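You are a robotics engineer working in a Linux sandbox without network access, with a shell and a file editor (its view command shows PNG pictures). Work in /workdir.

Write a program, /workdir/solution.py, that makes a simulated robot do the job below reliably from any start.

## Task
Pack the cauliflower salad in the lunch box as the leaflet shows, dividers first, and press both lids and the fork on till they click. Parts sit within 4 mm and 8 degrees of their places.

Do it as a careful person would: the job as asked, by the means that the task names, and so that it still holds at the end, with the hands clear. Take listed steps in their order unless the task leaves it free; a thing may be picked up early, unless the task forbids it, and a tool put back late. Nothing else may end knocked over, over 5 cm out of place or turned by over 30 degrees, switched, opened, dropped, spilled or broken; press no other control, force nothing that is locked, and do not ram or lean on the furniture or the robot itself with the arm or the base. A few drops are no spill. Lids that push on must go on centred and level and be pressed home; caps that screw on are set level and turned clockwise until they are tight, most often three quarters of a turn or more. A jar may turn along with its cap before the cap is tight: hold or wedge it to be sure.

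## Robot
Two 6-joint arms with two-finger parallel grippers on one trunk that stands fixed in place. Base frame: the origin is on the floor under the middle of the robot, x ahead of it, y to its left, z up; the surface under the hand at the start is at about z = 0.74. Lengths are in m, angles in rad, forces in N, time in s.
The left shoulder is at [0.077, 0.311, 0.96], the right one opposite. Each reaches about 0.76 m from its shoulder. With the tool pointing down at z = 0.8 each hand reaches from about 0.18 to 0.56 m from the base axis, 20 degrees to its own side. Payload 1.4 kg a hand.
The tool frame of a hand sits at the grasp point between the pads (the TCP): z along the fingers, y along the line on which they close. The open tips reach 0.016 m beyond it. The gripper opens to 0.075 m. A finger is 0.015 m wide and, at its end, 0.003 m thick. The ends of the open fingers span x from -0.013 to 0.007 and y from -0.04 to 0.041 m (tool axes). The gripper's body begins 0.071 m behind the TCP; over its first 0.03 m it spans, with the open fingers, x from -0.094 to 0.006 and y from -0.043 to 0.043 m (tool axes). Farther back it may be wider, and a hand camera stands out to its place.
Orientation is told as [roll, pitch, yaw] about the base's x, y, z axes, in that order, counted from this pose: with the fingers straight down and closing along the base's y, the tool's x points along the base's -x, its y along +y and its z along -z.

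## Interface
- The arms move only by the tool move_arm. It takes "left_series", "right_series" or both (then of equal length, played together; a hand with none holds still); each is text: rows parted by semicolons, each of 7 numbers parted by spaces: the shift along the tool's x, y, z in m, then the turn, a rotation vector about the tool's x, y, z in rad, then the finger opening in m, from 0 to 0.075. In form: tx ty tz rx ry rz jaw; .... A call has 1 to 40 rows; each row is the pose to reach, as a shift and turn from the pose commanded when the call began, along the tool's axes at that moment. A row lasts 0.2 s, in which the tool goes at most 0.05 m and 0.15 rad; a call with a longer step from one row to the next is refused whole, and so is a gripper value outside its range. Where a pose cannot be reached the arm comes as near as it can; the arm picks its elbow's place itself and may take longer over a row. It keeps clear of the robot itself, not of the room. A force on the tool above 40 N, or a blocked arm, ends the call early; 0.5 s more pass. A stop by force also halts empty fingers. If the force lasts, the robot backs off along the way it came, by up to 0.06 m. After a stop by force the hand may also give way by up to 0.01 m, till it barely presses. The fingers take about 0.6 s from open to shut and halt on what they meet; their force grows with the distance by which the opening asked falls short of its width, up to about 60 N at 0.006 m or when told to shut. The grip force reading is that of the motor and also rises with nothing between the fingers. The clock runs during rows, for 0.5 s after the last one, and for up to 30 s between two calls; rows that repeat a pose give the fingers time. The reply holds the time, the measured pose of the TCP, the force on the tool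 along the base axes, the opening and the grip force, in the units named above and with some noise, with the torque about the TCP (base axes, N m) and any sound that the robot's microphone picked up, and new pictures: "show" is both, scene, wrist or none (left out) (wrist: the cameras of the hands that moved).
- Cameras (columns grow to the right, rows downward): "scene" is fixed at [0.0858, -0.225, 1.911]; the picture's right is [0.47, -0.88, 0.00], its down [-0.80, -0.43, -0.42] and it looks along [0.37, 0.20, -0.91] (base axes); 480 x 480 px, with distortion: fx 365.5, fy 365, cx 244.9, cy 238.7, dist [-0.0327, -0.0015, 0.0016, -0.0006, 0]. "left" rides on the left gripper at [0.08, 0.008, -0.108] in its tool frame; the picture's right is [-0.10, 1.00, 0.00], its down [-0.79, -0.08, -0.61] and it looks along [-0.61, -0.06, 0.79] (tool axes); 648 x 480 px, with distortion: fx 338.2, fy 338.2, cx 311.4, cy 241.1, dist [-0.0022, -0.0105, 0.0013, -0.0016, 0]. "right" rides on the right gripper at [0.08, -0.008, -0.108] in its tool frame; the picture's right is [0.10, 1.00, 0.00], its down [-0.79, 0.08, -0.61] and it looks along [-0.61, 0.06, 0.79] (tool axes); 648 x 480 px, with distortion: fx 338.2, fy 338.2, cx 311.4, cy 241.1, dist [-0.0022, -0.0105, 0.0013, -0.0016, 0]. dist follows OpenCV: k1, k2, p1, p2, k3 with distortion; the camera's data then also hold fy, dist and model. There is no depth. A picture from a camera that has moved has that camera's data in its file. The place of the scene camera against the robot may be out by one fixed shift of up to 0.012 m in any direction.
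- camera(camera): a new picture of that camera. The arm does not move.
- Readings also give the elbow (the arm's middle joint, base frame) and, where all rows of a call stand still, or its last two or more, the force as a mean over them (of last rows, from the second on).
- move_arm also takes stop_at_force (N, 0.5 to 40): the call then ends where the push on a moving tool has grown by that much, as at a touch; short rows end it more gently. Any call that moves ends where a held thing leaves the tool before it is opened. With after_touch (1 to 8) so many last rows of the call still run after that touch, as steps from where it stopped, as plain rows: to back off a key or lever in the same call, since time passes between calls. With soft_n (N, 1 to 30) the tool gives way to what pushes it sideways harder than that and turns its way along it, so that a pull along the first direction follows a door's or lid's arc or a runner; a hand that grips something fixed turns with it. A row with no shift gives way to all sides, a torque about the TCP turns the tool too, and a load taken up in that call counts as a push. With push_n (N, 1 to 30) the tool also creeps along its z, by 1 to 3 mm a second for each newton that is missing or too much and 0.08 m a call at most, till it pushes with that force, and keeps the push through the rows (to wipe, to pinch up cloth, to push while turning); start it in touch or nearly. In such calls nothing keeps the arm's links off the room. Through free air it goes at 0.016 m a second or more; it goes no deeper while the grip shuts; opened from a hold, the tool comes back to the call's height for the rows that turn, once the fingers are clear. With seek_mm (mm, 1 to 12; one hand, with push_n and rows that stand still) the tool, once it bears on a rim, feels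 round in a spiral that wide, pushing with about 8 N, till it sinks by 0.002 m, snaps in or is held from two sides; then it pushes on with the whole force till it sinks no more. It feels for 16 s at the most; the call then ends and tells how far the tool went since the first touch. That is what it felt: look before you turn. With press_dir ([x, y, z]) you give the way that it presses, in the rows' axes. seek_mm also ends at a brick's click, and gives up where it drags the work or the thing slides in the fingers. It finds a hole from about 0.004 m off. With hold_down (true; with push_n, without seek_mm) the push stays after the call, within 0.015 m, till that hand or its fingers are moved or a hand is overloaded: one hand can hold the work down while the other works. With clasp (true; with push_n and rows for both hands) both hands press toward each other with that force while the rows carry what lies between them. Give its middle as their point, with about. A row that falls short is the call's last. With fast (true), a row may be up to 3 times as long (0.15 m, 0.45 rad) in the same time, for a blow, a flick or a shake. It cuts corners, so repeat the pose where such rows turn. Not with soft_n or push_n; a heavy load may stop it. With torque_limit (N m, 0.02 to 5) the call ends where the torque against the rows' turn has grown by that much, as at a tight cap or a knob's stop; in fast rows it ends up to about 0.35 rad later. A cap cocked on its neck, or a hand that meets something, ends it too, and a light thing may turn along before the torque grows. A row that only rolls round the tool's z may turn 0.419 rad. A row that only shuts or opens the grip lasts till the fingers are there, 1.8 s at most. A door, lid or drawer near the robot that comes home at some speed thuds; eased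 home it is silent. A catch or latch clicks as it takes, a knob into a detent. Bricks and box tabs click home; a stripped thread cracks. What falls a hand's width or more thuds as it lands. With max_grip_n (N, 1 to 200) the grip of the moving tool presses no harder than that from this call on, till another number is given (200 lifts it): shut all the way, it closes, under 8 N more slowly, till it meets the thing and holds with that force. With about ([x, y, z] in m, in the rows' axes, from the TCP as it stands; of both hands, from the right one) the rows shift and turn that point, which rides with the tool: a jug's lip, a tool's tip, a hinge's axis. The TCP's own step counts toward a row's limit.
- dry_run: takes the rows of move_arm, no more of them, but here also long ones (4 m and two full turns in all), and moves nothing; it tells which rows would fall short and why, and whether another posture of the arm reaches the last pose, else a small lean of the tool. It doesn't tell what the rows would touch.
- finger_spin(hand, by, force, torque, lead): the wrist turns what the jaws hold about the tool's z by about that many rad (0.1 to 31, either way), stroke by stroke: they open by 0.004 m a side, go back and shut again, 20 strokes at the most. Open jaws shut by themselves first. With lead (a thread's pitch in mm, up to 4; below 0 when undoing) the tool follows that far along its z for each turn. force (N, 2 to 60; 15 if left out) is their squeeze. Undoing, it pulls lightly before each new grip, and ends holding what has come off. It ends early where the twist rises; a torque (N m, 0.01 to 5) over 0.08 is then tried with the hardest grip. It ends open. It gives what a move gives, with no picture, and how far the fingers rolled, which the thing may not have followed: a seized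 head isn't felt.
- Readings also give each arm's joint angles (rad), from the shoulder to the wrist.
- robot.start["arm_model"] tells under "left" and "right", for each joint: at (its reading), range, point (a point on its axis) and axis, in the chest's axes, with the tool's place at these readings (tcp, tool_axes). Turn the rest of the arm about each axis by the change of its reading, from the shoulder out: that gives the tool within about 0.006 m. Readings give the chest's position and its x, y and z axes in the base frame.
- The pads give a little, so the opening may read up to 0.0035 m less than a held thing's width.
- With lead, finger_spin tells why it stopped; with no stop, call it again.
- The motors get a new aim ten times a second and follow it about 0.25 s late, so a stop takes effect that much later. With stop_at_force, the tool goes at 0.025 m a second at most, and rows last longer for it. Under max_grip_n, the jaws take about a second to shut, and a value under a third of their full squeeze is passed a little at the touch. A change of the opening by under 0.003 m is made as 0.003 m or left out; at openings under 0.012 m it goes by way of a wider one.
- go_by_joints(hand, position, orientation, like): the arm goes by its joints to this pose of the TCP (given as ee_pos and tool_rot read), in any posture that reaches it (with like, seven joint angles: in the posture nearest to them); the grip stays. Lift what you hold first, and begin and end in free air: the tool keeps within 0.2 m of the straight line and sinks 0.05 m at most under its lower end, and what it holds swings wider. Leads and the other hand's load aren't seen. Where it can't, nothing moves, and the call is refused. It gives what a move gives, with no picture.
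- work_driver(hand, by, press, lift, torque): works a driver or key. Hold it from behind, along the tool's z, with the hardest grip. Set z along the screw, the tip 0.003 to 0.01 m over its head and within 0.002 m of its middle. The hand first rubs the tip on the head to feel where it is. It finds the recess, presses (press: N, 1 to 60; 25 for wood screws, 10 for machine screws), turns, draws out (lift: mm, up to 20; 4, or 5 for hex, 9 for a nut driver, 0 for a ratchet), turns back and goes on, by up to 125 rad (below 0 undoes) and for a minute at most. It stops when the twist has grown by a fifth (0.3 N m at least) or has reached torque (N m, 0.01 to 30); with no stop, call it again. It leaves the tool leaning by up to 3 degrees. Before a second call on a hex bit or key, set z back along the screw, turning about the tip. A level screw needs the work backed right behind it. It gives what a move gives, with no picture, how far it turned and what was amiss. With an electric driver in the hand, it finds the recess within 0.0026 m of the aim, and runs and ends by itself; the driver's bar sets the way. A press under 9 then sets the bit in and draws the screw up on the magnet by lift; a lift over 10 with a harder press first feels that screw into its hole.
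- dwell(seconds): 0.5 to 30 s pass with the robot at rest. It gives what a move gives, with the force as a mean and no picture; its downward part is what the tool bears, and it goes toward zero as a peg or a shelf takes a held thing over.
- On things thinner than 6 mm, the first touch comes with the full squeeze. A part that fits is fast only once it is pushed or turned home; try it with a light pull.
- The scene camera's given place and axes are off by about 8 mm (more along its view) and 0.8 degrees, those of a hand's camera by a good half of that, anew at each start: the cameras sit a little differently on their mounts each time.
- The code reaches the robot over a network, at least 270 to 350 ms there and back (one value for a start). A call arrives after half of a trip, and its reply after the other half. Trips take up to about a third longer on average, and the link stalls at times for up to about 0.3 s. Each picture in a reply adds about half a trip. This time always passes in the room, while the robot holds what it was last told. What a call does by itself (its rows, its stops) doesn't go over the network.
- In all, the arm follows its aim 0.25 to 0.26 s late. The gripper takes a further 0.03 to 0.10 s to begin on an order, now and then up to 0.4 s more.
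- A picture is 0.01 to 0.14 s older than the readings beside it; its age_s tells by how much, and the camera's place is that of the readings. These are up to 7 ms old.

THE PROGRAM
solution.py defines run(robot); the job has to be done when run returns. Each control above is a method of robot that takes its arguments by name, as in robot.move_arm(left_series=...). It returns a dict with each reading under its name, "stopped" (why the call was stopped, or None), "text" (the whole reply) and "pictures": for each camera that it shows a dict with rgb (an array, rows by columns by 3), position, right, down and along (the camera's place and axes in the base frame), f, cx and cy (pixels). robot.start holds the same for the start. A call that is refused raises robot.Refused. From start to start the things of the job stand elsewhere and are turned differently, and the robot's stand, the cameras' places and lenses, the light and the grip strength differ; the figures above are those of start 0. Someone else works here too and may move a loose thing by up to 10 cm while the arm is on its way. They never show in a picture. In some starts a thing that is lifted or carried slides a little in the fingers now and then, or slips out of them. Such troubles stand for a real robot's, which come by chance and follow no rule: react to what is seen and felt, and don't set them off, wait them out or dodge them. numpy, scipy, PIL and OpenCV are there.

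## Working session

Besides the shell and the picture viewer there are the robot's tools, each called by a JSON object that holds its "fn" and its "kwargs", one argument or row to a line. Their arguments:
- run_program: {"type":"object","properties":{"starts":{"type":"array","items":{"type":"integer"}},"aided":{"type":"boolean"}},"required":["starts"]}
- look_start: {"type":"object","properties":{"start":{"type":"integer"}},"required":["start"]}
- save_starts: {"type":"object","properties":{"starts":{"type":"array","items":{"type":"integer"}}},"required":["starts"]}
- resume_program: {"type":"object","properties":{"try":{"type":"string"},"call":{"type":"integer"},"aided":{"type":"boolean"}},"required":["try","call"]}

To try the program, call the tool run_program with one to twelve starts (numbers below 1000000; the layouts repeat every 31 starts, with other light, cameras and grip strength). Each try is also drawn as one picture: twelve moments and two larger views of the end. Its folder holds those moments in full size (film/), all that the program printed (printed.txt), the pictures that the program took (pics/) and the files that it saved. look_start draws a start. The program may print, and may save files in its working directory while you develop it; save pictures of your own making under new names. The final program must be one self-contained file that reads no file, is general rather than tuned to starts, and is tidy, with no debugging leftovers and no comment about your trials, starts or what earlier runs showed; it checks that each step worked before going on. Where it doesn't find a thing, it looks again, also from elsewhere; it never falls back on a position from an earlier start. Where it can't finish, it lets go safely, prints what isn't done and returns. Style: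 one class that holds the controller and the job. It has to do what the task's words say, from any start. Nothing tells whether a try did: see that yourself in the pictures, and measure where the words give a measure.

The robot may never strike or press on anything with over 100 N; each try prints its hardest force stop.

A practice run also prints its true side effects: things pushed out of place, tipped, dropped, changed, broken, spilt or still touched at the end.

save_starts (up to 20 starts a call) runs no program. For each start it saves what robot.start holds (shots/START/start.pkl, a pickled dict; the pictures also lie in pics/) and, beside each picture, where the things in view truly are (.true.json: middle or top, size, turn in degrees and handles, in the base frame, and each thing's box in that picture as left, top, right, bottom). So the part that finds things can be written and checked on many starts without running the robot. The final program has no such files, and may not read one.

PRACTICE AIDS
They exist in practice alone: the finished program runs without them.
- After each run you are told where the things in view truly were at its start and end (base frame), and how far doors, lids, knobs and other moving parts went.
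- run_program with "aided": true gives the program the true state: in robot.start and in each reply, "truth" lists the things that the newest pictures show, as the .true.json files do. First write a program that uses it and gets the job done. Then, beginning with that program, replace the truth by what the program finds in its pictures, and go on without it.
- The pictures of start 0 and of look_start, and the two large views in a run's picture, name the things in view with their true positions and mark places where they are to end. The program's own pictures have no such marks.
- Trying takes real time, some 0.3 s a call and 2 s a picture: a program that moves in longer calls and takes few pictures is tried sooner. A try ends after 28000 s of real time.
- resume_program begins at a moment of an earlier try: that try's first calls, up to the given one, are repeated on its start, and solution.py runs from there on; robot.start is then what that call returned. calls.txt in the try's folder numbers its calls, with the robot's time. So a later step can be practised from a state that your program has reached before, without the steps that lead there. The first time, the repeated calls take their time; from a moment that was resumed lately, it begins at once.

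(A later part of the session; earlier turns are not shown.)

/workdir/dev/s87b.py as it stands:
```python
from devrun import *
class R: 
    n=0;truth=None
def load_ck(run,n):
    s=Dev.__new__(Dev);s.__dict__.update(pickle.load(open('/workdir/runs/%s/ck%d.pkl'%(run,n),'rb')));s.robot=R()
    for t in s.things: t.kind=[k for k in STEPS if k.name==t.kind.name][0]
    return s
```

```bash
cd /workdir/dev; cat src/e_find.py
```

```text
    # ------------------------------------------------------------------------------ finding the things

    def find_board(self, views):
        """Finds the cutting board, and by it the table's edges, the leaflet and the wall."""
        x, y = self.box[:2, 3]
        for guess in patches(views, BOARD_FACE, (x - 0.02, y + 0.24), (x + 0.15, y + 0.45), 2):
            found = fit(views, guess, [BOARD_TOP], [0.02, 0.02, 0.002, 0.003, 0.003, 0.02], (40, 25, 12, 6, 4))
            if found.share > 0.5:
                self.board = level(*found.pose[:2, 3], TABLE, yaw_of(found.pose))
                self.room = ROBOT_BODY + carried(self.board, [BOARD, LEAFLET, WALL])
                return True
        return False

    def ground(self, points):
        """The height of what is under points, and their distance from the step at the board's edge."""
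        step = distance(points * (1, 1, 0), solid(shift(z=-1 - TABLE) @ self.board, (*2 * BOARD.half[:2], 2)))
        return TABLE + np.where(step < 0, 2 * BOARD.half[2], BOX_FLOOR * self.in_box(points)), np.abs(step)

    def in_box(self, points, margin=0.0):
        return (np.abs((points - self.box[:3, 3]) @ self.box[:3, :2]) < np.array(BOX_SIZE[:2]) / 2 + margin).all(-1)

    def covered(self):
        """Whether the lid lies loose on the box and hides it."""
        return any(not lid.fast and self.in_box(lid.pose[:3, 3], 0.05) and not any(lid is arm.held for arm in self.arms)
                   for lid in self.of_kind(BOX_LID))

    @staticmethod
    def match(kind, guess, views, spread, widths, screens, spots=None):
        """Fits a thing to the views and scores the fit by its outline and by the colours of so many
        spots, or leniently by the first."""
        found = fit(views[:4], guess, kind.parts, spread, widths, screens)
        if kind is POT_LID:
            sides = sorted(found.pose @ rolled(kind.height, 0, np.pi), key=tilt_of)
            found.pose = sides[1] if hollow(views[:4], sides[0]) else sides[0]
        fills = [filling(views, found.pose, area, screens, not spots) for area in kind.inside[:spots or 1]]
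        found.fills = fills
        found.score = found.share * float(ramp(found.seen, 0.1, 0.3)) * np.prod(fills)
        found.sure = found.score > 0.5 and min(fills) > 0.85 and tilt_of(found.pose) < 0.06
        return found

    def examine(self, kind, guess, views, screens, lift=0.0):
        """Fits a thing near a rough pose, in each of the ways in which it may lie there, on the ground or
        on something that lifts it."""
        middle = apply(guess, UP[None] * kind.height / 2)[0]
        views = sorted([view for view in views if in_view(view, middle + UP * kind.height / 2)],
                       key=lambda view: length(view.pose[:3, 3] - middle))
        floor, step = self.ground(middle)
        upright = level(*middle[:2], guess[2, 3] if lift else floor + (0.005 if kind is DIVIDER else 0), yaw_of(guess))
        firm, loose = (0.002, 0.003, 1.0), (0.005, 0.15, 0.94)      # spread in height and tilt, and credit
        tries = [(upright @ level(0, 0, 0, turn), *(loose if lift else firm))
                 for turn in ((0, np.pi) if kind is FORK else (0,))]
        if tilt_of(guess) > 0.06 or guess[2, 3] > upright[2, 3] + 0.004:
            tries.append((guess, *loose))
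        at_edge = len(kind.turns) > 2 and step < 0.03
        if at_edge:
            outward = np.round(np.arctan2(*(middle - self.board[:3, 3])[1::-1]) / (np.pi / 2)) * np.pi / 2
            tries += [(level(*middle[:2], 2 * (TABLE + BOARD.half[2]) - floor), *firm),
                      (level(*middle[:2], TABLE + 0.006, outward) @ frame(about(1, 0.25)), 0.005, 0.2, 0.94)]
        spots = 1 if kind is CUCUMBER and self.in_box(middle) else len(kind.inside)     # its skin is too dark there
        finds = []

        def attempt(pose, rise, tilt, credit):
            spread = [0.01, 0.01, rise, tilt, tilt, max(1e-3 if len(kind.turns) > 2 else 0.1, tilt * (tilt > 0.1))]
            widths = (40, 25, 16, 10, 7, 6) if kind is BOX_LID and credit < 1 else (16, 10, 7, 6)
            found = self.match(kind, pose, views, spread, widths, screens, spots)
            support = self.ground(apply(found.pose, ring(0.008, 0)))[0].max()
            found.score *= 0.6 if at_edge and credit == 1 and abs(found.pose[2, 3] - support) > 0.005 else credit
            finds.append(found)
            return found.score > 0.88

        if not any(attempt(*each) for each in tries):
            best = max(finds, key=lambda found: found.score).pose @ shift(z=kind.height / 2)
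            for fall in kind.falls:
                pose = level(*best[:3, 3], yaw_of(best)) @ shift(z=-kind.height / 2) @ fall
                if attempt(pose, 0.003 + lift / 10, 0.15, 0.9) or max(found.score for found in finds) < 0.1:
                    break
        self.last_finds = finds
        return max(finds, key=lambda found: found.score)

    def detect(self, views, middle, extent, least):
        """Adds the missing things that the views show around a point. By the box they may lie on top of something."""
        low = np.maximum(middle[:2] - extent, self.board[:2, 3] + TABLE_LOW)
        high = np.minimum(middle[:2] + extent, self.board[:2, 3] + TABLE_HIGH)
        self.admit(self.candidates(views, low, high, 0.0), least)
        low, high = np.maximum(low, self.box[:2, 3] - (0.13, 0.17)), np.minimum(high, self.box[:2, 3] + (0.13, 0.17))
        finds = [found for lift in (0.016, 0.032, 0.048, 0.064) for found in self.candidates(views, low, high, lift)]
        self.admit(finds, max(least, 0.45))

    def candidates(self, views, low, high, lift):
        """Fits of the missing kinds of things within these bounds. Those that have misled before count less."""
        screens, finds = self.screens(), []
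        for kind in filter(self.missing, STEPS) if (high - low > 0.01).all() else ():
            count, first = len(kind.places), len(finds)
            for rank, guess in enumerate(patches(views, kind.face, low, high, 3 * count + 7, lift)):
                if rank >= count + 5 and (lift or sum(found.score > 0.5 for found in finds[first:]) >= count):
                    break
                if all(distance(guess[:3, 3] + 0.02 * UP, decoy) > 0.01 for decoy in carried(self.board, kind.decoys)):
                    found = self.examine(kind, guess, views, screens, lift)
                    found.kind = kind
                    found.score *= 0.6 ** sum(other is kind and length(place - found.pose[:3, 3]) < 0.03
                                              for other, place in self.refuted)
                    finds.append(found)
        self.all_finds = finds
        return finds

    def admit(self, finds, least):
        """Takes the best of the fits for things, unless they lie within something else."""
        for found in sorted(finds, key=lambda found: (found.kind is not BOX_LID, -found.score)):
            kind, foot = found.kind, found.pose[:3, 3]
            thing = Record(kind=kind, pose=found.pose, sure=found.sure, place=None, fast=False, doubted=False, tries=0)
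            clash = (any(length(middle_of(thing) - middle_of(other)) < 0.025 for other in self.things)
                     or kind is DIVIDER and nearest(foot[None], self.solids(None, "bodies"), 0.01)[0] < 0
                     or kind is BOX_LID and self.in_box(foot, 0.06) and foot[2] < TABLE + 0.015)
            if found.score > least and not clash and self.missing(kind):
                self.things.append(thing)

    def of_kind(self, kind):
        return [thing for thing in self.things if thing.kind is kind]

    def missing(self, kind):
        return len(kind.places) - len(self.of_kind(kind))

    def survey(self):
        """Looks over the whole table, from other sides too as long as something is missing."""
        kept = [thing for thing in self.things if thing.place is not None]
        for turn, lean, ahead in ((0, 0.1, 0), (0.6, 0.25, 0.04), (-0.6, 0.0, -0.03)):
            views = []
            for arm, targets in ((self.left, ((-0.12, 0.1), (0.1, 0.2), (0.1, 0.44), (-0.1, 0.48), (-0.1, 0.27))),
                                 (self.right, ((0.06, -0.35), (-0.11, -0.3), (-0.13, -0.05), (0.02, -0.03)))):
                for x, y in targets:
                    views.append(self.look_at(arm, self.box[:3, 3] + (x + ahead, y, 0), 0.28, lean, turn))
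            views = [view for view in views if view]
            if self.board is not None or self.find_board(views):
                self.things = kept
                self.detect(views, self.box[:3, 3], 1.0, 0.3)
                if not any(self.missing(kind) for kind in STEPS):
                    return
                kept = [thing for thing in self.things if thing.sure or thing.place is not None]
        if self.board is None:
            raise RuntimeError("the cutting board was not found")

    def follow_box(self, view):
        """Takes the box to be where this view shows it, with all that is in it. Tells whether it is shown."""
        if self.covered():
            return False
        guess = level(*self.box[:2, 3], TABLE, yaw_of(self.box))
        lid = next((thing for thing in self.of_kind(BOX_LID) if thing.fast), None)
        if view.arm.held and view.arm.held.kind is BOX_LID:
            view = cleared(view)
        slots = [FILLED_SLOTS[thing.place] for thing in self.of_kind(DIVIDER) if thing.fast]
        found = fit([view], guess, SHUT_BOX if lid else [BOX_SHELL] + BOX_RINGS + slots,
                    [0.002, 0.002, 0.0008, 0.003, 0.003, 0.01], (14, 8, 4, 3), self.solids(lid, "screens"))
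        self.last_box = found
        if found.share < 0.4 or found.visible < 24:
            return False
        self.move_box(found.pose)
        return True

    def move_box(self, pose):
        for thing in self.things:
            if self.in_box(middle_of(thing)) and not any(thing is arm.held for arm in self.arms):
                thing.pose = pose @ inverse(self.box) @ thing.pose
        self.box = pose

    def recover_box(self, arm):
        """Finds the box anew from farther off."""
        for turn, lean in ((0, 0.1), (0.5, 0.3), (-0.5, 0.0)):
            view = self.look_at(arm, self.box[:3, 3], 0.3, lean, turn)
            found = view and not self.follow_box(view) and self.find_box(view)
            if found:
                self.move_box(level(*found.pose[:2, 3], TABLE, yaw_of(found.pose)))
            if view and self.follow_box(view):
                return
        raise RuntimeError("the lunch box was lost from sight")

    def confirm(self, thing, views, tilt=0.003):
        """Corrects the pose of a thing by views that should show it. Tells whether they do."""
        tilt = max(tilt, 0.05 * (tilt_of(thing.pose) > 0.06))
        spread = [0.006, 0.006, 0.0015 + 0.01 * tilt, tilt, tilt, 1e-3 if len(thing.kind.turns) > 2 else 0.05]
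        found = self.match(thing.kind, thing.pose, views, spread, (20, 12, 6, 4), self.screens(thing))
        self.last_confirm = found
        if found.score > 0.25:
            thing.pose = found.pose
        return found.score > 0.25

    def look_around(self, point):
        """Close views of a place from three sides. In the box they are steep, and lined up on the box."""
        arm = min(self.arms, key=lambda arm: length(point - SHOULDER[arm.side]))
        boxed, views = self.in_box(point) and not self.covered(), []
        for turn, lean in ((-0.7, 0.1), (0.0, -0.1), (0.7, 0.1)) if boxed else ((-0.9, 0.6), (0.0, 0.1), (0.9, 0.6)):
            view = self.look_at(arm, point, 0.21, lean, turn)
            if view and (not boxed or self.follow_box(view)):
                view.box = self.box
                views.append(view)
        for view in views:
            view.pose = self.box @ inverse(view.box) @ view.pose
        if boxed and not views:
            self.recover_box(arm)
        return views

    def study(self, thing):
        """Looks closely at a thing that was not seen well. If it is not plainly there, a better fit is
        sought around it, and if it is gone, over the whole table."""
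        middle = middle_of(thing)
        views = self.look_around(middle)
        found = self.examine(thing.kind, thing.pose, views, self.screens(thing))
        self.things = [other for other in self.things if other is not thing]
        if found.score < 0.3 and thing.doubted:
            self.refuted.append((thing.kind, thing.pose[:3, 3]))
        if found.score < 0.7:
            self.detect(views, middle, 0.11, max(0.5, found.score + 0.1))
        if self.missing(thing.kind) and found.score > 0.3:
            thing.pose, thing.sure = found.pose, True
            self.things.append(thing)
            return
        if self.missing(thing.kind):
            self.survey()
        for other in self.of_kind(thing.kind):
            away = length(middle_of(other) - middle)
            if away < 0.06 and other.place is None:
                other.tries = max(other.tries, thing.tries)
            if away < 0.01:
                other.sure = other.doubted = True
```

```bash
cd /workdir/dev; python - <<'E'
import cv2,numpy as np
ims=[cv2.imread(f'../runs/058_start25/pics/{n}_left.png')[::-1,::-1] for n in (439,441,443)]
import glob
fs=sorted(glob.glob('../runs/058_start29/pics/*_left.png'))[-3:]
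ims+=[cv2.imread(f)[::-1,::-1] for f in fs]
cv2.imwrite('a.png',np.vstack([np.hstack(ims[:3]),np.hstack(ims[3:])]))
E
cat s183.py; cat s135.py; cat devrun.py
```

```text
from s135 import *
import re,glob
for run,n0,n1,kind in (('057_start264',817,831,FORK),('056_start218',225,241,FLORET),('056_start171',678,693,POT)):
    V=views_of(run);s=load_ck(run,n0);s.say=lambda *a:0
    thing,index=Packer.next_move(s,kind);leg=Packer.plan(s,thing,index);arm=leg.arm
    _,side,pose,tool,box,things,grip,greys,width=V[n1]
    print(run,'cost %.1f'%leg.cost,'grip diff',mm(offset(grip,leg.hold)[:3]),dg(offset(grip,leg.hold)[3:]))
    target=s.seat(kind,index);give=kind.slacks[index]
    cost,(variant,)=s.cheapest(arm,thing,target,leg.hold[None],give)
    blocks=thickened(s.obstacles(thing),apply(target,UP[None]*kind.height/2)[0])
    for g in (leg.hold,grip):
        t=(target@variant@g)[None]
        print('  ',s.cheapest(arm,thing,target,g[None],give)[0],'reach',s.reach(arm,t).round(3),s.reach(arm,raised(t,HOVER)).round(3),'free',mm(s.clearance(arm,t,hand_points(kind.width+.004),blocks,.007)))
from s87b import *
def views_of(run):
    out={}
    with open('/workdir/runs/%s/views.pkl'%run,'rb') as f:
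        while True:
            try: v=pickle.load(f);out[v[0]]=v
            except EOFError: return out
def rebuild(s,L,V,n):
    _,side,pose,tool,box,things,grip,greys,width=V[n]
    arm=s.left if side=='left' else s.right;arm.width=width;arm.greys=list(greys)
    class Rb:
        def camera(_,camera): return decode(L[n][2])
    s.robot=Rb();v=Packer.look(s,arm);v.pose=pose;s.robot=R()
    return v,tool,grip,things,L[n][2].get('truth')
def draw(v,pose,parts,col,im):
    for p in parts:
        pts,_=outline(v,apply(pose,p.corners),0.002)
        for u in project(v,pts): cv2.circle(im,tuple(np.int32(np.rint(u))),0,col,-1)
if __name__=='__main__':
    run='049_start171';L=load('/workdir/runs/'+run);V=views_of(run);s=load_ck(run,75);ims=[]
    for n in range(76,100):
        name,kw,r=L[n];print(n,name,r.get('right_gripper_width'),r.get('right_ft_force'),[ (np.round(t['centre'],4).tolist(),t['tilt']) for t in r.get('truth') or [] if t['name']=='divider'])
    for n in (77,88,95,218):
        v,tool,grip,things,T=rebuild(s,L,V,n);im=np.ascontiguousarray(np.clip(v.image*1.3,0,255).astype(np.uint8))
        if grip is not None: draw(v,tool@inverse(grip),DIVIDER.parts,(255,0,0),im)
        ims.append(im)
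    sheet(ims,2)
"""Development runner: logs against the truth and keeps checkpoints."""
from job import *
from harness import *
import glob
NAMES={'floret':'raw floret','corn cup':'sweet corn cup','fork':'picnic fork'}
def mm(x): return np.round(np.asarray(x,float)*1e3,1).tolist()
def dg(x): return np.round(np.degrees(x),1).tolist()
class Dev(Packer):
    quiet=True
    def say(s,*a): print(s.robot.n,*a,flush=True)
    def look(s,arm):
        v=super().look(arm);v.n=s.robot.n
        for t in s.robot.truth or []:
            if t['name']=='lunch box': s.tbox=t
        pickle.dump((s.robot.n,arm.side,v.pose,s.tool(arm),s.box,[(t.kind.name,t.pose,t.place,t is arm.held) for t in s.things],arm.grip if arm.held else None,arm.greys[:20],arm.width),open('views.pkl','ab'))
        return v
    def true(s,thing):
        T=[t for t in s.robot.truth or [] if t['name']==NAMES.get(thing.kind.name,thing.kind.name)]
        return min(T,key=lambda t:length(t['centre']-middle_of(thing))) if T else None
    def err(s,thing):
        t=s.true(thing)
        return 'e%s t%d/%d'%(mm(middle_of(thing)-t['centre']),np.degrees(tilt_of(thing.pose)),t['tilt']) if t else ''
    def rel(s,thing):
        """estimated and true offset from the nearest place, in the box frame"""
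        t=s.true(thing);P=min(thing.kind.places,key=lambda P:length((s.box@P)[:3,3]-thing.pose[:3,3]));m=P[:3,3]+UP*thing.kind.height/2
        e=apply(inverse(s.box),middle_of(thing)[None])[0]-m;o='est%s t%d'%(mm(e),np.degrees(tilt_of(thing.pose)))
        if t and hasattr(s,'tbox'): o+=' TRUE%s t%d'%(mm(about(2,-yaw_of(s.box))@(np.array(t['centre'])-s.tbox['centre']+(0,0,.025))-m),t['tilt'])
        return o
    def confirm(s,thing,views,*a):
        before=thing.pose;r=super().confirm(thing,views,*a);f=s.last_confirm
        s.say('  confirm',thing.kind.name[:8],len(views),'sc%.2f seen%.2f'%(f.score,f.seen),'d',mm(f.pose[:3,3]-before[:3,3]),s.rel(thing) if s.in_box(middle_of(thing)) else s.err(thing));return r
    def follow_box(s,view):
        if s.covered(): s.say('  covered');return False
        b=s.box;r=super().follow_box(view);f=s.last_box
        if not s.quiet or not r: s.say('  box sh%.2f seen%.2f'%(f.share,f.seen),'d',mm(f.pose[:3,3]-b[:3,3]),dg(yaw_of(f.pose)-yaw_of(b)),'z',mm(f.pose[2,3]-TABLE),'e',mm(f.pose[:2,3]-s.tbox['centre'][:2]) if hasattr(s,'tbox') else '')
        return r
    def check_grip(s,arm,view):
        g=inverse(arm.grip);r=super().check_grip(arm,view);f=s.last_grip;d=offset(inverse(s.tool(arm))@f.pose,g)
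        s.say('  grip sc%.2f seen%.2f'%(f.score,f.seen),'w',mm(arm.width),'d',mm(d[:3]),dg(d[3:]),s.err(arm.held));return r
    def lower(s,arm,goal,heights,lever):
        r=super().lower(arm,goal,heights,lever);d=offset(s.tool(arm),goal)
        s.say('  down',mm(d[:3]),dg(d[3:]),'att',np.round(np.degrees(angles_of(goal))).tolist(),'F',arm.force.round(0).tolist());return r
    def line_up(s,arm,goal,entry,lever):
        r=super().line_up(arm,goal,entry,lever)
        if not r: s.say('  HELD UP',mm(offset(s.tool(arm),goal)[:3]),'F',arm.force.round(0).tolist())
        return r
    def release(s,arm):
        t=arm.held
        if s.in_box(middle_of(t)): s.say('  let go',s.rel(t).split(' TRUE')[0],'F',arm.force.round(0).tolist())
        super().release(arm)
    def pick(s,thing,leg):
        s.say('PICK',thing.kind.name,thing.pose[:2,3].round(3),leg.arm.side,*(('cost%.1f'%leg.cost,'direct' if leg.spot is None else leg.spot[:2,3].round(2)) if hasattr(leg,'cost') else ('TURN',)))
        r=super().pick(thing,leg)
        if not r: s.say('  PICK FAILED w',mm(leg.arm.width))
        return r
    def put(s,*a):
        r=super().put(*a)
        if not r: s.say('  PUT FAILED')
        return r
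    def press(s,thing):
        s.say('PRESS',thing.kind.name);s.last_force=None;super().press(thing);s.say('  pressed',s.last_force,s.clicked)
    def slide(s,thing,index,strokes):
        s.say('SLIDE',strokes.__name__,s.rel(thing));r=super().slide(thing,index,strokes)
        s.say('  slid to',s.rel(thing).split(' TRUE')[0]) if r else s.say('  NO SLIDE')
        return r
    def study(s,thing):
        s.say('STUDY',thing.kind.name,thing.pose[:2,3].round(3));super().study(thing);s.say('  studied',[round(float(f.score),2) for f in s.last_finds],s.rel(thing) if s.in_box(middle_of(thing)) else s.err(thing))
    def inspect(s,things):
        s.say('INSPECT',len(things));return super().inspect(things)
    def survey(s):
        s.say('SURVEY');super().survey();s.say('  missing',[(k.name,s.missing(k)) for k in STEPS if s.missing(k)],'unsure',[t.kind.name for t in s.things if not t.sure])
    def admit(s,finds,least):
        n=len(s.things);super().admit(finds,least)
        if n>3 and finds: s.say('  admit',[(f.kind.name[:6],round(float(f.score),2)) for f in finds if f.score>.15],[(t.kind.name,s.err(t)) for t in s.things[n:]])
    def plan(s,thing,place):
        r=super().plan(thing,place)
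        if r is None: s.say('NO PLAN',thing.kind.name,thing.pose[:3,3].round(3),dg(tilt_of(thing.pose)))
        return r
    def prepare(s):
        if s.box is None: super().prepare()
    def next_move(s,kind):
        s.save();return super().next_move(kind)
    def pack(s,kind):
        s.save();super().pack(kind);s.say('DONE',kind.name)
    def save(s):
        pickle.dump({k:v for k,v in s.__dict__.items() if k not in('robot','drops','stage') and not k.startswith(('last_','all_'))},open('ck%d.pkl'%s.robot.n,'wb'))
    @classmethod
    def resume(cls,robot,run,n):
        s=cls.__new__(cls);s.__dict__.update(pickle.load(open('/workdir/runs/%s/ck%d.pkl'%(run,n),'rb')));s.robot=Rec(robot);s.robot.n=n
        for t in s.things: t.kind=[k for k in STEPS if k.name==t.kind.name][0]
        s.shunned=getattr(s,'shunned',[]);s.clicked=False;s.refuted=[([k for k in STEPS if k.name==a.name][0],b) for a,b in getattr(s,'refuted',[])]
        for a in s.arms: a.slipped=False
        for t in s.things: t.doubted=getattr(t,'doubted',False)
        if run.startswith('013'):
            s.room=ROBOT_BODY+carried(s.board,[BOARD,LEAFLET,WALL])+s.room[5:]
            for t in s.of_kind(DIVIDER): t.pose,t.fast=s.seat(DIVIDER,t.place),True
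        return s
class Drop(Dev):
    """Practice only: opens the fingers at chosen moments. drops: {kind name: [stage or None for each carry]}"""
    drops={};stage=None
    def fumble(s,arm):
        s.say('*** DROP',arm.held.kind.name,s.stage,arm.held.pose[:3,3].round(3));s.stage=None
        Packer.play(s,arm,[arm.aim]*3,min(OPEN,arm.width+.012));Packer.play(s,arm,[arm.aim]*6,0.0)
    def pick(s,thing,leg):
        r=super().pick(thing,leg);todo=s.drops.get(thing.kind.name)
        s.stage=todo.pop(0) if r and todo else None
        if s.stage=='rise': s.fumble(leg.arm);return False
        return r
    def drive(s,arm,path,**o):
        if arm.held and isinstance(s.stage,float):
            super().drive(arm,path[:int(len(path)*s.stage)+1]);s.fumble(arm);return 'lost'
        return super().drive(arm,path,**o)
    def line_up(s,arm,goal,entry,lever):
        if arm.held and s.stage=='hover': s.fumble(arm)
        if arm.held and s.stage=='half': s.creep(arm,raised(goal,.035),lever);s.fumble(arm)
        return super().line_up(arm,goal,entry,lever)
def whole(robot,p=None):
    p=p or Dev(Rec(robot));t=time.time();c=time.process_time()
    p.work();p.say('END',int(time.time()-t),int(time.process_time()-c))
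def only(*kinds):
    class Part(Dev):
        def review(s): pass
        def pack(s,kind):
            if any(kind is k for k in kinds): super().pack(kind)
    return Part
class Bias(Dev):
    """Practice only: sets the first cucumbers down off their places."""
    bias=None;active=False
    def seat(s,kind,index):
        p=super().seat(kind,index)
        if kind is CUCUMBER and s.active and s.bias and index in s.bias: p=p@shift(*s.bias[index])
        return p
    def put(s,arm,spot,index):
        k=arm.held.kind;s.active=k is CUCUMBER and spot is None
        r=super().put(arm,spot,index)
        if s.active and r and s.bias and index in s.bias: s.say('*** BIAS',index,s.bias.pop(index))
        s.active=False
        return r
def _straighten(s,arm):
    s.say('STRAIGHTEN');Packer.straighten(s,arm);s.say('  straightened',bool(arm.held))
def _slot_in(s,arm,goal,heights,lever):
    z0=s.tool(arm)[2,3]-goal[2,3];r=Packer.slot_in(s,arm,goal,heights,lever)
    s.say('  SLOT from',mm(z0),'to',mm(r),'el%.2f'%arm.q[2],'F',arm.force.round(0).tolist());return r
Dev.straighten=_straighten;Dev.slot_in=_slot_in
def _straighten(s,arm):
    s.say('STRAIGHTEN');Packer.straighten(s,arm)
    if arm.held: Dev.look(s,arm);s.say('  straightened',s.err(arm.held),s.true(arm.held)['foot_top_z'])
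Dev.straighten=_straighten
def hushed(robot,p=None):
    import contextlib,re,collections
    with open('dev.txt','w') as f, contextlib.redirect_stdout(f): whole(robot,p)
    rows=open('dev.txt').read().split('\n');c=collections.Counter()
    for r in rows:
        for k in('PUT FAILED','PICK FAILED','HELD UP','NO PLAN','STRAIGHTEN','SLIDE','SURVEY','out of reach','left the tool','passed its limit','blocked','thud','STUDY'):
            c[k]+=k in r
    print({k:v for k,v in c.items() if v},*rows[-4:-1],sep='\n')
```

View /workdir/dev/a.png

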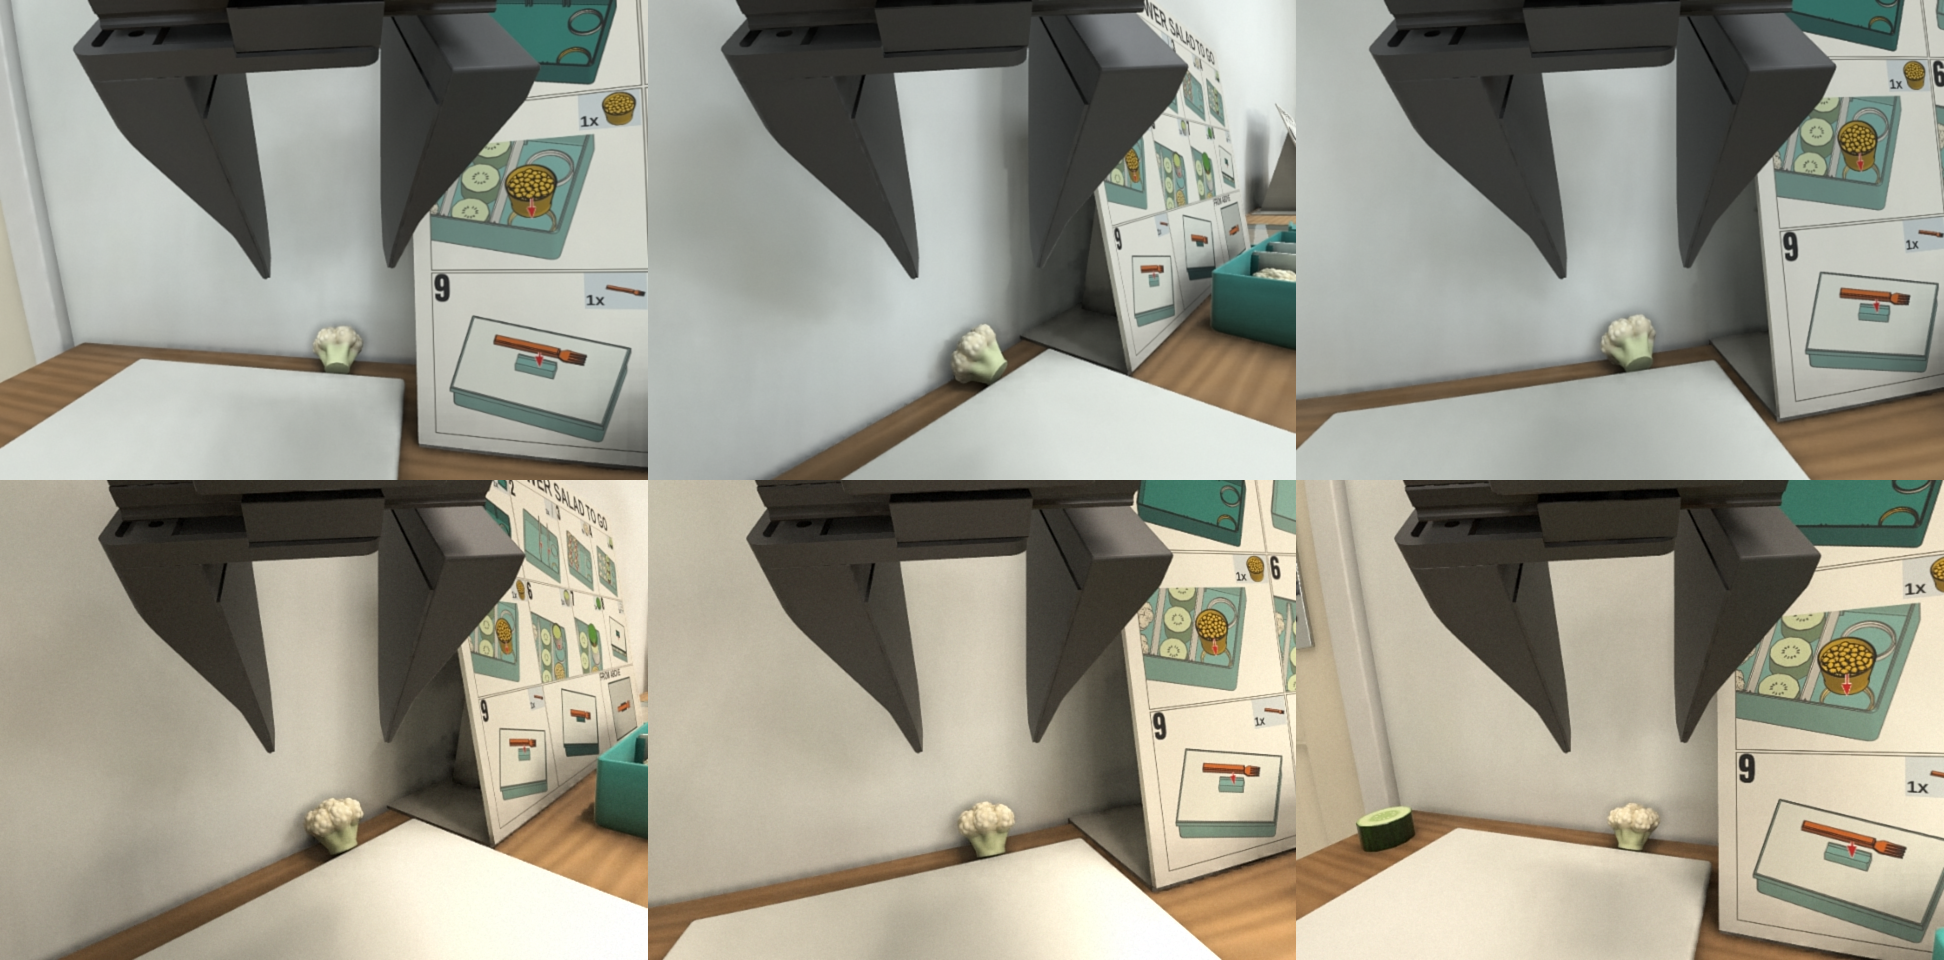

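```bash
cd /workdir; ls shots | sort -n | tr '\n' ' '; ls shots/25 shots/25/pics 2>/dev/null; cat dev/sol_job.py; cat dev/s87b.py; cat dev/src/d_ctrl.py
```

```text
0 1 2 3 4 5 6 7 8 9 10 11 import sys; sys.path.insert(0,'/workdir/dev')
from devrun import *
def run(robot): hushed(robot)
from devrun import *
class R: 
    n=0;truth=None
def load_ck(run,n):
    s=Dev.__new__(Dev);s.__dict__.update(pickle.load(open('/workdir/runs/%s/ck%d.pkl'%(run,n),'rb')));s.robot=R()
    for t in s.things: t.kind=[k for k in STEPS if k.name==t.kind.name][0]
    return s

class Packer:
    """Drives the two arms and does the job."""

    def __init__(self, robot):
        self.robot = robot
        self.arms = [self.new_arm(side, robot.start) for side in ("left", "right")]
        self.left, self.right = self.arms
        self.box = None
        self.board = None
        self.room = ROBOT_BODY
        self.things = []
        self.refuted = []
        self.shunned = []
        self.sightings = []
        self.clicked = False

    # ------------------------------------------------------------------------------ moving

    @staticmethod
    def new_arm(side, reply):
        q, picture = read_joints(side, reply), reply["pictures"][side]
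        axes = Rotation.from_matrix(np.c_[picture["right"], picture["down"], picture["along"]]).as_matrix()
        return Record(side=side, q=q, aim=q.copy(), lag=FRICTION_LAG.copy(), jaw=OPEN, width=OPEN, force=np.zeros(3),
                      mount=inverse(forward(side, q)) @ frame(axes, picture["position"]),
                      errors=USUAL_ERRORS.copy(), tips=None, greys=[],
                      parked=False, held=None, grip=None, slipped=False)

    def other(self, arm):
        return self.left if arm is self.right else self.right

    @staticmethod
    def tool(arm):
        return true_tool(arm.side, arm.errors, arm.q)

    @staticmethod
    def joints(arm, tools):
        """The joint readings at which the tool truly has these poses."""
        q = backward(arm.side, inverse(stand_error(arm.side, arm.errors)) @ tools)
        return q - joint_errors(arm.errors, q - arm.errors[:6])

    def reach(self, arm, tools):
        """How far each pose keeps the joints from their limits; negative where it is out of reach."""
        q = self.joints(arm, tools)
        room = np.minimum(q + FRICTION_LAG[0] - JOINT_LOW, JOINT_HIGH - q - FRICTION_LAG[1])
        return np.nan_to_num(room.min(-1), nan=-1.0) - 0.02

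    def play(self, arm, aims, jaws, **options):
        """Sends commanded joint angles as rows and takes in the reply. Tells why it stopped, if it did."""
        rows, last = [], arm.aim
        for aim, jaw in zip(aims, np.broadcast_to(jaws, len(aims))):
            step = offset(forward(arm.side, aim), forward(arm.side, last))
            count = int(max(length(step[:3]) / 0.045, length(step[3:]) / 0.135)) + 1
            rows += [(last + (aim - last) * k / count, jaw) for k in range(1, count + 1)]
            last = aim
        for first in range(0, len(rows), 40):
            batch = rows[first:first + 40]
            steps = inverse(forward(arm.side, arm.aim)) @ forward(arm.side, np.array([aim for aim, _ in batch]))
            numbers = np.c_[offset(steps, np.eye(4)), [jaw for _, jaw in batch]]
            series = "; ".join(" ".join(f"{n:.6f}" for n in row) for row in numbers)
            reply = self.robot.move_arm(**{arm.side + "_series": series}, **options)
            arm.aim, arm.jaw = batch[-1]
            self.take_in(arm, reply)
            if reply["stopped"]:        # a stop also makes the idle arm's measured pose its commanded one
                self.other(arm).aim = read_joints(self.other(arm).side, reply)
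            if reply["stopped"] or "out of reach" in reply["text"]:
                self.hold_still(arm)
                return reply["stopped"] or "out of reach"
        return None

    def hold_still(self, arm):
        """After a call that fell short, makes the arm's present pose, or one a little higher, the commanded one."""
        for back in (0, 0.02, 0.06):
            arm.aim = np.clip(arm.motor - (0, back, 0, 0, 0, 0), JOINT_LOW + 0.01 + back, JOINT_HIGH - 0.01 - back)
            pose = forward(arm.side, arm.aim)
            heading, lean, roll = angles_of(pose).tolist()
            try:
                self.robot.go_by_joints(hand=arm.side, position=pose[:3, 3].tolist(),
                                        orientation=[roll, -lean, heading])
                break
            except self.robot.Refused:
                arm.aim = arm.motor
        self.take_in(arm, self.robot.dwell(seconds=0.5))

    def take_in(self, arm, reply):
        arm.motor = read_joints(arm.side, reply)
        arm.q = np.clip(arm.q, arm.motor - BACKLASH, arm.motor + BACKLASH)
        arm.width = reply[arm.side + "_gripper_width"]
        arm.force = np.array(reply.get(arm.side + "_mean force", reply[arm.side + "_ft_force"]))
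        sounds = [row for row in reply["text"].split("\n") if row.startswith("heard")]
        self.clicked |= any("click" in sound or "snap" in sound for sound in sounds)
        if arm.held:
            pose = arm.held.pose = self.tool(arm) @ inverse(arm.grip)
            if arm.width < 0.4 * arm.held.kind.width:
                landing = min(pose[2, 3], TABLE + BOX_SIZE[2] * self.in_box(pose[:3, 3]))
                arm.held.pose = level(*pose[:2, 3], landing, yaw_of(pose))
                arm.held.sure, arm.held, arm.slipped = False, None, True

    def follow(self, arm, goals, **options):
        """Moves through joint angles, leading each joint by the lag that its friction causes."""
        aims, anchor, way, run = [], arm.q, np.zeros(6), np.zeros(6)
        lead = np.clip(arm.aim - arm.q, *(0.8 * arm.lag))
        for goal in goals:
            step = np.where(np.abs(goal - anchor) > 0.0006, goal - anchor, 0)
            run = np.where(step * way < 0, 0, run) + step
            way = np.where(step == 0, way, np.sign(step))
            wanted = np.where(way == 0, lead, np.where(way > 0, arm.lag[1], arm.lag[0]))
            if not aims and np.abs(wanted - lead).max() > 0.01:
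                aims.append(anchor + 0.1 * lead + 0.9 * wanted)
            lead, anchor = wanted, anchor + step
            aims.append(anchor + lead)
        stopped = self.play(arm, aims + aims[-1:] * 2, arm.jaw, **options)
        if not stopped:
            arm.q = np.where(np.abs(run) > 0.015, arm.motor - way * BACKLASH, arm.q)
        return stopped

    def drive(self, arm, path, **options):
        return self.follow(arm, self.joints(arm, path), **options)

    def fine_step(self, arm, goal, lever):
        """The best change of the joints toward a pose. A joint sticks and slips in a very small
        step, so each one either stays or makes a fair step, and the others make up for it."""
        full = np.nan_to_num(self.joints(arm, goal) - arm.q) * (self.reach(arm, goal) > -0.1)
        rows = jacobian(arm.side, arm.q + full / 2) * np.array([1, 1, 0.6, lever, lever, lever])[:, None]
        best, best_cost = np.zeros(6), length(rows @ full)
        for moving in grid(*[(0, 1)] * 6)[1:].astype(bool):
            step = np.zeros(6)
            step[moving] = np.linalg.lstsq(rows[:, moving], rows @ full, rcond=None)[0]
            scatter = np.where(np.abs(step) < 0.015, 0.003, 0.0015) * moving
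            cost = np.hypot(length(rows @ (full - step)), np.linalg.norm(rows * scatter))
            if cost < best_cost and np.abs(step[moving]).min() > 0.004:
                best, best_cost = step, cost
        return best

    def creep(self, arm, goal, lever=0.07, free=True, **options):
        """A short, exact move at a steady pace; lever weighs turns against shifts. In free air it
        also learns the joints' lags. Tells whether anything was left to do; after a slip nothing is."""
        step = self.fine_step(arm, goal, lever)
        if arm.slipped or not step.any():
            return False
        stopped = self.follow(arm, arm.q + paced(step), **options)
        if free and not stopped and not self.held_up(arm, goal):
            for joint in np.nonzero(step)[0]:
                way, gain = int(step[joint] > 0), 0.6 if abs(step[joint]) > 0.015 else 0.25
                arm.lag[way, joint] += gain * np.clip(arm.aim[joint] - arm.q[joint] - arm.lag[way, joint], -0.01, 0.01)
            arm.lag = FRICTION_LAG * np.clip(arm.lag / FRICTION_LAG, 0.4, 2.0)
        return True

    def swing(self, arm, rise):
        """Lifts or lowers the tool by the shoulder alone."""
        step = np.eye(6)[1] * rise / jacobian(arm.side, arm.q)[2, 1]
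        self.follow(arm, arm.q + paced(step))

    def held_up(self, arm, goal):
        """Whether the tool has stayed higher above a pose than the joints' friction can explain."""
        return self.tool(arm)[2, 3] > goal[2, 3] + 0.009

    def settle(self, arm, goal, lever=0.07, free=True):
        """Creeps till the tool is as near to the pose as it gets. Tells whether it moved at all."""
        steps = 0
        while steps < 4 and self.creep(arm, goal, lever, free):
            steps += 1
        return steps > 0

    def set_jaw(self, arm, jaw, **options):
        self.play(arm, [arm.aim] * 3, np.clip(jaw, 0, OPEN), **options)

    # ------------------------------------------------------------------------------ keeping clear

    def solids(self, skip, shape):
        return [block for thing in self.things if thing is not skip
                for block in carried(thing.pose, getattr(thing.kind, shape))]

    def obstacles(self, skip=None):
        box = [] if self.box is None else carried(self.box, BOX_WALLS + BOX_RIBS)
        return self.room + box + self.solids(skip, "bodies")

    def screens(self, skip=None):
        return self.room + carried(self.box, BOX_WALLS + BOX_RIBS + BOX_SOCKETS) + self.solids(skip, "screens")

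    @staticmethod
    def clearance(arm, tools, points, blocks, most=0.05):
        """For each tool pose the least distance of the wrist and of these points of the hand from
        the table and the solids. What is far from the fingers is less surely placed."""
        motor = wrist_motor(arm.side, tools)
        world = np.concatenate([apply(tools, points), motor], -2)
        doubt = np.r_[0.004 * ramp(-points[:, 2], 0.03, 0.06), np.full(motor.shape[-2], 0.007)]
        least = np.minimum(world[..., 2] - TABLE, nearest(world, blocks, most + 0.007))
        return np.minimum((least - doubt).min(-1), most)

    @staticmethod
    def bulk(arm):
        """Points on the hand and its load, in the tool frame."""
        points = hand_points(max(arm.width, 0.02))
        return np.vstack([points, apply(inverse(arm.grip), arm.held.kind.edges)]) if arm.held else points

    def stretch(self, arm, start, end):
        """Tool poses from start to end: on a line, or by the joints where that is out of reach
        and nothing can spill."""
        step, turn = (0.02, 0.07) if arm.held else (0.03, 0.09)
        path, (a, b) = line(start, end, step, turn), self.joints(arm, np.array([start, end]))
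        may_tilt = not (arm.held and arm.held.kind.spills)
        if self.reach(arm, path).min() < -0.015 and np.isfinite(b - a).all() and may_tilt:
            share = eased(max(len(path) / 1.25, np.abs(b - a).max() / turn))
            return true_tool(arm.side, arm.errors, a + share * (b - a))
        return path

    def route(self, arm, goal, margin):
        """Tool poses to the goal that keep the hand and its load clear, by way of two corners if need be."""
        start, points, blocks = self.tool(arm), self.bulk(arm), self.obstacles(arm.held)
        ends = np.array([start, goal])
        spare = self.clearance(arm, ends, points, blocks) - 0.002
        detours = [[]]
        for back, rise in sorted(grid([0, 0.04, 0.08, 0.13, 0.2], [0, 0.03, 0.07]), key=length)[1:]:
            top, front = max(start[2, 3], goal[2, 3]) + rise, max(start[0, 3], goal[0, 3]) - back
            corners = [frame(end[:3, :3], (min(end[0, 3], front), end[1, 3], top)) for end in (start, goal)]
            detours += [corners, corners[:1], corners[1:]]
        best, best_room = None, -np.inf
        for corners in detours:
            stops = [start] + corners + [goal]
            path = np.vstack([self.stretch(arm, a, b) for a, b in zip(stops, stops[1:])])
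            jump = np.abs(np.diff(self.joints(arm, path), axis=0)).max(initial=0)
            if self.reach(arm, path).min() < -0.015 or jump > 0.35:
                continue
            room = self.clearance(arm, path, points, blocks, margin + 0.005)
            need = np.minimum(margin, (spare + 0.15 * length(path[:, None, :3, 3] - ends[:, :3, 3])).min(1))
            if (room >= need).all():
                return path
            if (room >= np.minimum(need, need / 2)).all() and (room - need).min() > best_room:
                best, best_room = path, (room - need).min()
        return best

    def travel(self, arm, goal, margin=0.015):
        """Goes to a pose through free air, by way of the arm's own side if need be, and with the other
        arm out of the way. Tells whether it got there."""
        self.park(self.other(arm))
        path = self.route(arm, goal, margin)
        if path is None and not arm.parked:
            self.park(arm)
            path = self.route(arm, goal, margin)
        arm.parked = arm.slipped = False
        return path is not None and not self.drive(arm, path)

    def park(self, arm):
        """Takes the arm back to its side; a load stays level."""
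        sign = 1 if arm is self.left else -1
        for _ in range(3):
            if not arm.parked:
                lean, roll = angles_of(self.tool(arm))[1:] if arm.held else (0.25, 0.0)
                path = self.route(arm, frame(attitude(sign * 0.5, lean, roll), (0.31, sign * 0.46, 0.98)), 0.03)
                if path is None:
                    self.rise(arm, 0.03)
                else:
                    arm.parked = not self.drive(arm, path)

    @staticmethod
    def above(arm, tool, height, plumb=False):
        """Poses at these heights over a pose of the tool. Unless the way is to be plumb, empty fingers
        first slide in their own plane, past what is between them."""
        across = tool[:3, 1]
        slant = np.zeros(3) if arm.held or plumb else across * (1, 1, 0) * across[2] / (across[2] ** 2 - 1)
        return frame(pos=np.multiply.outer(height, UP) + np.multiply.outer(np.minimum(height, 0.025), slant)) @ tool

    def rise(self, arm, height=HOVER, plumb=False):
        """Lifts the tool: by the shoulder alone where the straight way out from among the things is out of reach."""
        start = self.tool(arm)
        path = self.above(arm, start, line(start, raised(start, height), step=0.008)[:, 2, 3] - start[2, 3], plumb)
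        path = path[np.logical_and.accumulate(self.reach(arm, path) > -0.02)]
        if len(path):
            self.drive(arm, path)
        rest = min(start[2, 3] + height, TABLE + 0.17) - self.tool(arm)[2, 3]
        if rest > height / 2 > len(path) * 0.008:
            self.swing(arm, rest)

    # ------------------------------------------------------------------------------ looking

    def look(self, arm):
        """A picture from the arm's camera, with its colours balanced on the gripper's grey."""
        picture = self.robot.camera(camera=arm.side)["pictures"][arm.side]
        view = Record(arm=arm, q=arm.q, pose=self.camera_pose(arm, arm.errors, arm.q), colours={},
                      image=picture["rgb"].astype(np.float32), centre=np.array([picture["cx"], picture["cy"]]),
                      focal=np.array([picture["f"], picture.get("fy", picture["f"])]),
                      dist=np.array(picture.get("dist", np.zeros(5))))
        gripper = gripper_mask(view, true_mount(arm.mount, arm.errors), arm.width)
        view.gripper = np.float32(cv2.dilate(gripper, disc(10 if arm.tips is None else 2)))
        if len(arm.greys) < 20:
            arm.greys.append(grey_of(view.image[cv2.erode(gripper, disc(20)) > 0]))
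        gain = GRIPPER_GREY / np.mean(arm.greys, 0)
        view.ceiling = 255 * gain.min()
        view.image = np.float32(np.minimum(view.image * gain, view.ceiling))
        return view

    @staticmethod
    def camera_pose(arm, errors, q):
        return true_tool(arm.side, errors, q) @ true_mount(arm.mount, errors)

    def viewpoints(self, arm, target, ranges, margin, rolls=(0.0,), depression=0.33):
        """Free tool poses from which the target shows in the part of the picture that the gripper leaves free."""
        bearing = np.arctan2(*(target - SHOULDER[arm.side])[1::-1])
        headings, leans = bearing + np.arange(-1.2, 1.21, 0.2), np.arange(-0.15, 0.8, 0.15)
        heading, lean, roll, far = grid(headings, leans, rolls, ranges).T
        mount = true_mount(arm.mount, arm.errors)
        aim = mount[:3, 3] + far[:, None] * (mount[:3, :3] @ unit(np.array([0, -depression, 1])))
        rot = attitude(heading, lean, roll)
        tools = frame(rot, target - np.einsum("nij,nj->ni", rot, aim))
        tools = tools[self.reach(arm, tools) > 0.03]
        return tools[self.clearance(arm, tools, hand_points(OPEN), self.obstacles(), margin + 0.01) > margin]

    def look_at(self, arm, target, far, lean, turn, margin=0.02):
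        """Takes a picture of a place from about that far, with about that lean and turn of the hand."""
        tools = self.viewpoints(arm, target, far * np.array([1, 1.15, 1.35]), margin)
        heading = turn + 0.7 * np.arctan2(*(target - SHOULDER[arm.side])[1::-1])
        cost = [length((angles_of(tool)[:2] - (heading, lean)) * (0.5, 1))
                + 4 * abs(length((tool @ arm.mount)[:3, 3] - target) - far) for tool in tools]
        for index in np.argsort(cost)[:6]:
            if self.travel(arm, tools[index], margin):
                return self.look(arm)
        return None

    # ------------------------------------------------------------------------------ calibration

    def find_box(self, view):
        """The box by this view alone. At first sight its rings have to show which way round it stands."""
        best = None
        for guess in box_guesses(view):
            for turn in (0, np.pi) if self.box is None else (np.pi * (self.box[0, 0] < 0),):
                found = self.fit_box(view, guess @ level(0, 0, 0, turn))
                rings = fit([view], found.pose, BOX_RINGS, [1e-4] * 6, (3,))
                if found.seen > 0.4 and found.share > (best.share if best else 0.75):
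                    best = found if self.box is not None or rings.share > 0.7 and rings.visible > 12 else best
            if best and best.share > 0.87:
                break
        return best

    @staticmethod
    def fit_box(view, guess):
        spread = [0.02] * 3 + [0.07] * 3
        rough = fit([view], guess, [BOX_SHELL], spread, (60, 40, 25, 12, 6)).pose
        return fit([view], rough, [BOX_SHELL] + BOX_RINGS, spread, (5, 3, 3))

    def add_sighting(self, view, found):
        """Keeps where a camera saw the box, weighted by the fit and by the play of the joints. One
        that disagrees with the others shows that the box was moved, or else is thrown away."""
        play = jacobian(view.arm.side, view.q, found.pose[:3, 3]) * 0.0014
        weight = np.linalg.cholesky(np.linalg.inv(2 * np.linalg.inv(found.information) + play @ play.T)).T
        stay = self.sightings[-1].stay if self.sightings else 0
        sighting = Record(view=view, box=inverse(view.pose) @ found.pose, weight=weight, stay=stay, guess=found.pose)
        before = [arm.errors for arm in self.arms], self.box
        self.sightings.append(sighting)
        for _ in self.sightings[-2:]:
            if self.solve_errors() < 6:
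                return True
            (self.left.errors, self.right.errors), self.box = before
            sighting.stay += 1
        self.sightings.pop()
        return False

    def solve_errors(self):
        """Finds the arms' errors that agree with all sightings of the box, which may have been moved
        between stays, and with the fingertips' places in the pictures. Tells the last misfit."""
        size = len(USUAL_ERRORS)
        firsts = {sighting.stay: sighting.guess for sighting in self.sightings}

        def misfits(x):
            out, stays = [], x[2 * size:].reshape(-1, 3)
            boxes = frame(about(2, stays[:, 2]), np.c_[stays[:, :2], np.full(len(stays), TABLE)])
            for arm, errors in zip(self.arms, x[:2 * size].reshape(2, -1)):
                own = [s for s in self.sightings if s.view.arm is arm]
                out.append((errors - USUAL_ERRORS) / ERROR_SPREAD)
                if own:
                    cameras = self.camera_pose(arm, errors, np.array([s.view.q for s in own]))
                    gaps = offset(cameras @ np.array([s.box for s in own]), boxes[[s.stay for s in own]])
                    for sighting, gap in zip(own, gaps):
                        sighting.misfit = sighting.weight @ gap
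                        out.append(sighting.misfit)
                if arm.tips is not None:
                    tips = (FINGERTIP + (0, OPEN / 2, 0)) * np.array([[1, -1, 1], [1, 1, 1]])
                    pixels = lens(own[0].view, apply(inverse(true_mount(arm.mount, errors)), tips))
                    out.append((pixels - arm.tips).ravel() / 0.4)
            return np.concatenate(out)

        start = np.r_[self.left.errors, self.right.errors, np.ravel([(*p[:2, 3], yaw_of(p)) for p in firsts.values()])]
        result = least_squares(misfits, start, loss="soft_l1", f_scale=3, x_scale=0.01, ftol=1e-4, max_nfev=25)
        self.left.errors, self.right.errors = result.x[:2 * size].reshape(2, -1)
        self.box = level(*result.x[-3:-1], TABLE, result.x[-1])
        for sighting in self.sightings:
            sighting.view.pose = self.camera_pose(sighting.view.arm, sighting.view.arm.errors, sighting.view.q)
        return np.abs(self.sightings[-1].misfit).max()

    def calibrate(self, arm, count=12):
        """Looks at the box from postures that differ as much as they can."""
        visited, views = [], []
        for _ in range(count + 6):
            margin = 0.06 if len(views) < 2 else 0.03
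            tools = self.viewpoints(arm, self.box[:3, 3] + 0.025 * UP, (0.23, 0.27, 0.32), margin,
                                    (-0.45, -0.2, 0, 0.2, 0.45))
            q = self.joints(arm, tools)
            spread = length(q[:, None] - np.array(visited)).min(1) if views else -length(q - np.median(q, 0))
            if visited and not views:
                spread[length(q[:, None] - np.array(visited)).min(1) < 0.3] = -np.inf
            visited.append(q[spread.argmax()])
            if not self.travel(arm, tools[spread.argmax()], margin):
                continue
            view = self.look(arm)
            found = self.fit_box(view, self.box)
            if found.share < 0.75 or found.seen < 0.4:
                found = self.find_box(view)
            if found and self.add_sighting(view, found):
                views.append(view)
            if len(views) == count:
                break
        arm.tips = fingertip_pixels(views)
        self.solve_errors()

    def locate_box(self):
        """First sight of the box, and a cautious guess at the leaflet behind it."""
        for y, lean in grid((-0.06, 0.06, -0.2), (0.3, 0.5, 0.12)):
            self.travel(self.right, frame(attitude(0.2, lean), (0.37, y, 1.0)))
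            view = self.look(self.right)
            found = self.find_box(view)
            if found and self.add_sighting(view, found):
                (x, y), self.sightings = self.box[:2, 3], []
                self.room = ROBOT_BODY + [solid(frame(about(1, 0.15), (x + 0.15, y, TABLE)), (0.1, 2.0, 0.6)),
                                          solid(shift(x, y, TABLE), (1.0, 2.0, 0.05))]
                return
        raise RuntimeError("the lunch box was not found")
```

{"fn": "save_starts", "kwargs": {
  "starts": [12,13,14,15,16,17,18,19,20,21,22,23,24,25,26,27,28,29]
}}

```text
shots/12: start.pkl, pics/000_scene.true.json, pics/000_right.true.json, pics/000_left.true.json
shots/13: start.pkl, pics/000_scene.true.json, pics/000_right.true.json, pics/000_left.true.json
shots/14: start.pkl, pics/000_scene.true.json, pics/000_right.true.json, pics/000_left.true.json
shots/15: start.pkl, pics/000_scene.true.json, pics/000_right.true.json, pics/000_left.true.json
shots/16: start.pkl, pics/000_scene.true.json, pics/000_right.true.json, pics/000_left.true.json
shots/17: start.pkl, pics/000_scene.true.json, pics/000_right.true.json, pics/000_left.true.json
shots/18: start.pkl, pics/000_scene.true.json, pics/000_right.true.json, pics/000_left.true.json
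shots/19: start.pkl, pics/000_scene.true.json, pics/000_right.true.json, pics/000_left.true.json
shots/20: start.pkl, pics/000_scene.true.json, pics/000_right.true.json, pics/000_left.true.json
shots/21: start.pkl, pics/000_scene.true.json, pics/000_right.true.json, pics/000_left.true.json
shots/22: start.pkl, pics/000_scene.true.json, pics/000_right.true.json, pics/000_left.true.json
shots/23: start.pkl, pics/000_scene.true.json, pics/000_right.true.json, pics/000_left.true.json
shots/24: start.pkl, pics/000_scene.true.json, pics/000_right.true.json, pics/000_left.true.json
shots/25: start.pkl, pics/000_scene.true.json, pics/000_right.true.json, pics/000_left.true.json
shots/26: start.pkl, pics/000_scene.true.json, pics/000_right.true.json, pics/000_left.true.json
shots/27: start.pkl, pics/000_scene.true.json, pics/000_right.true.json, pics/000_left.true.json
shots/28: start.pkl, pics/000_scene.true.json, pics/000_right.true.json, pics/000_left.true.json
shots/29: start.pkl, pics/000_scene.true.json, pics/000_right.true.json, pics/000_left.true.json
```

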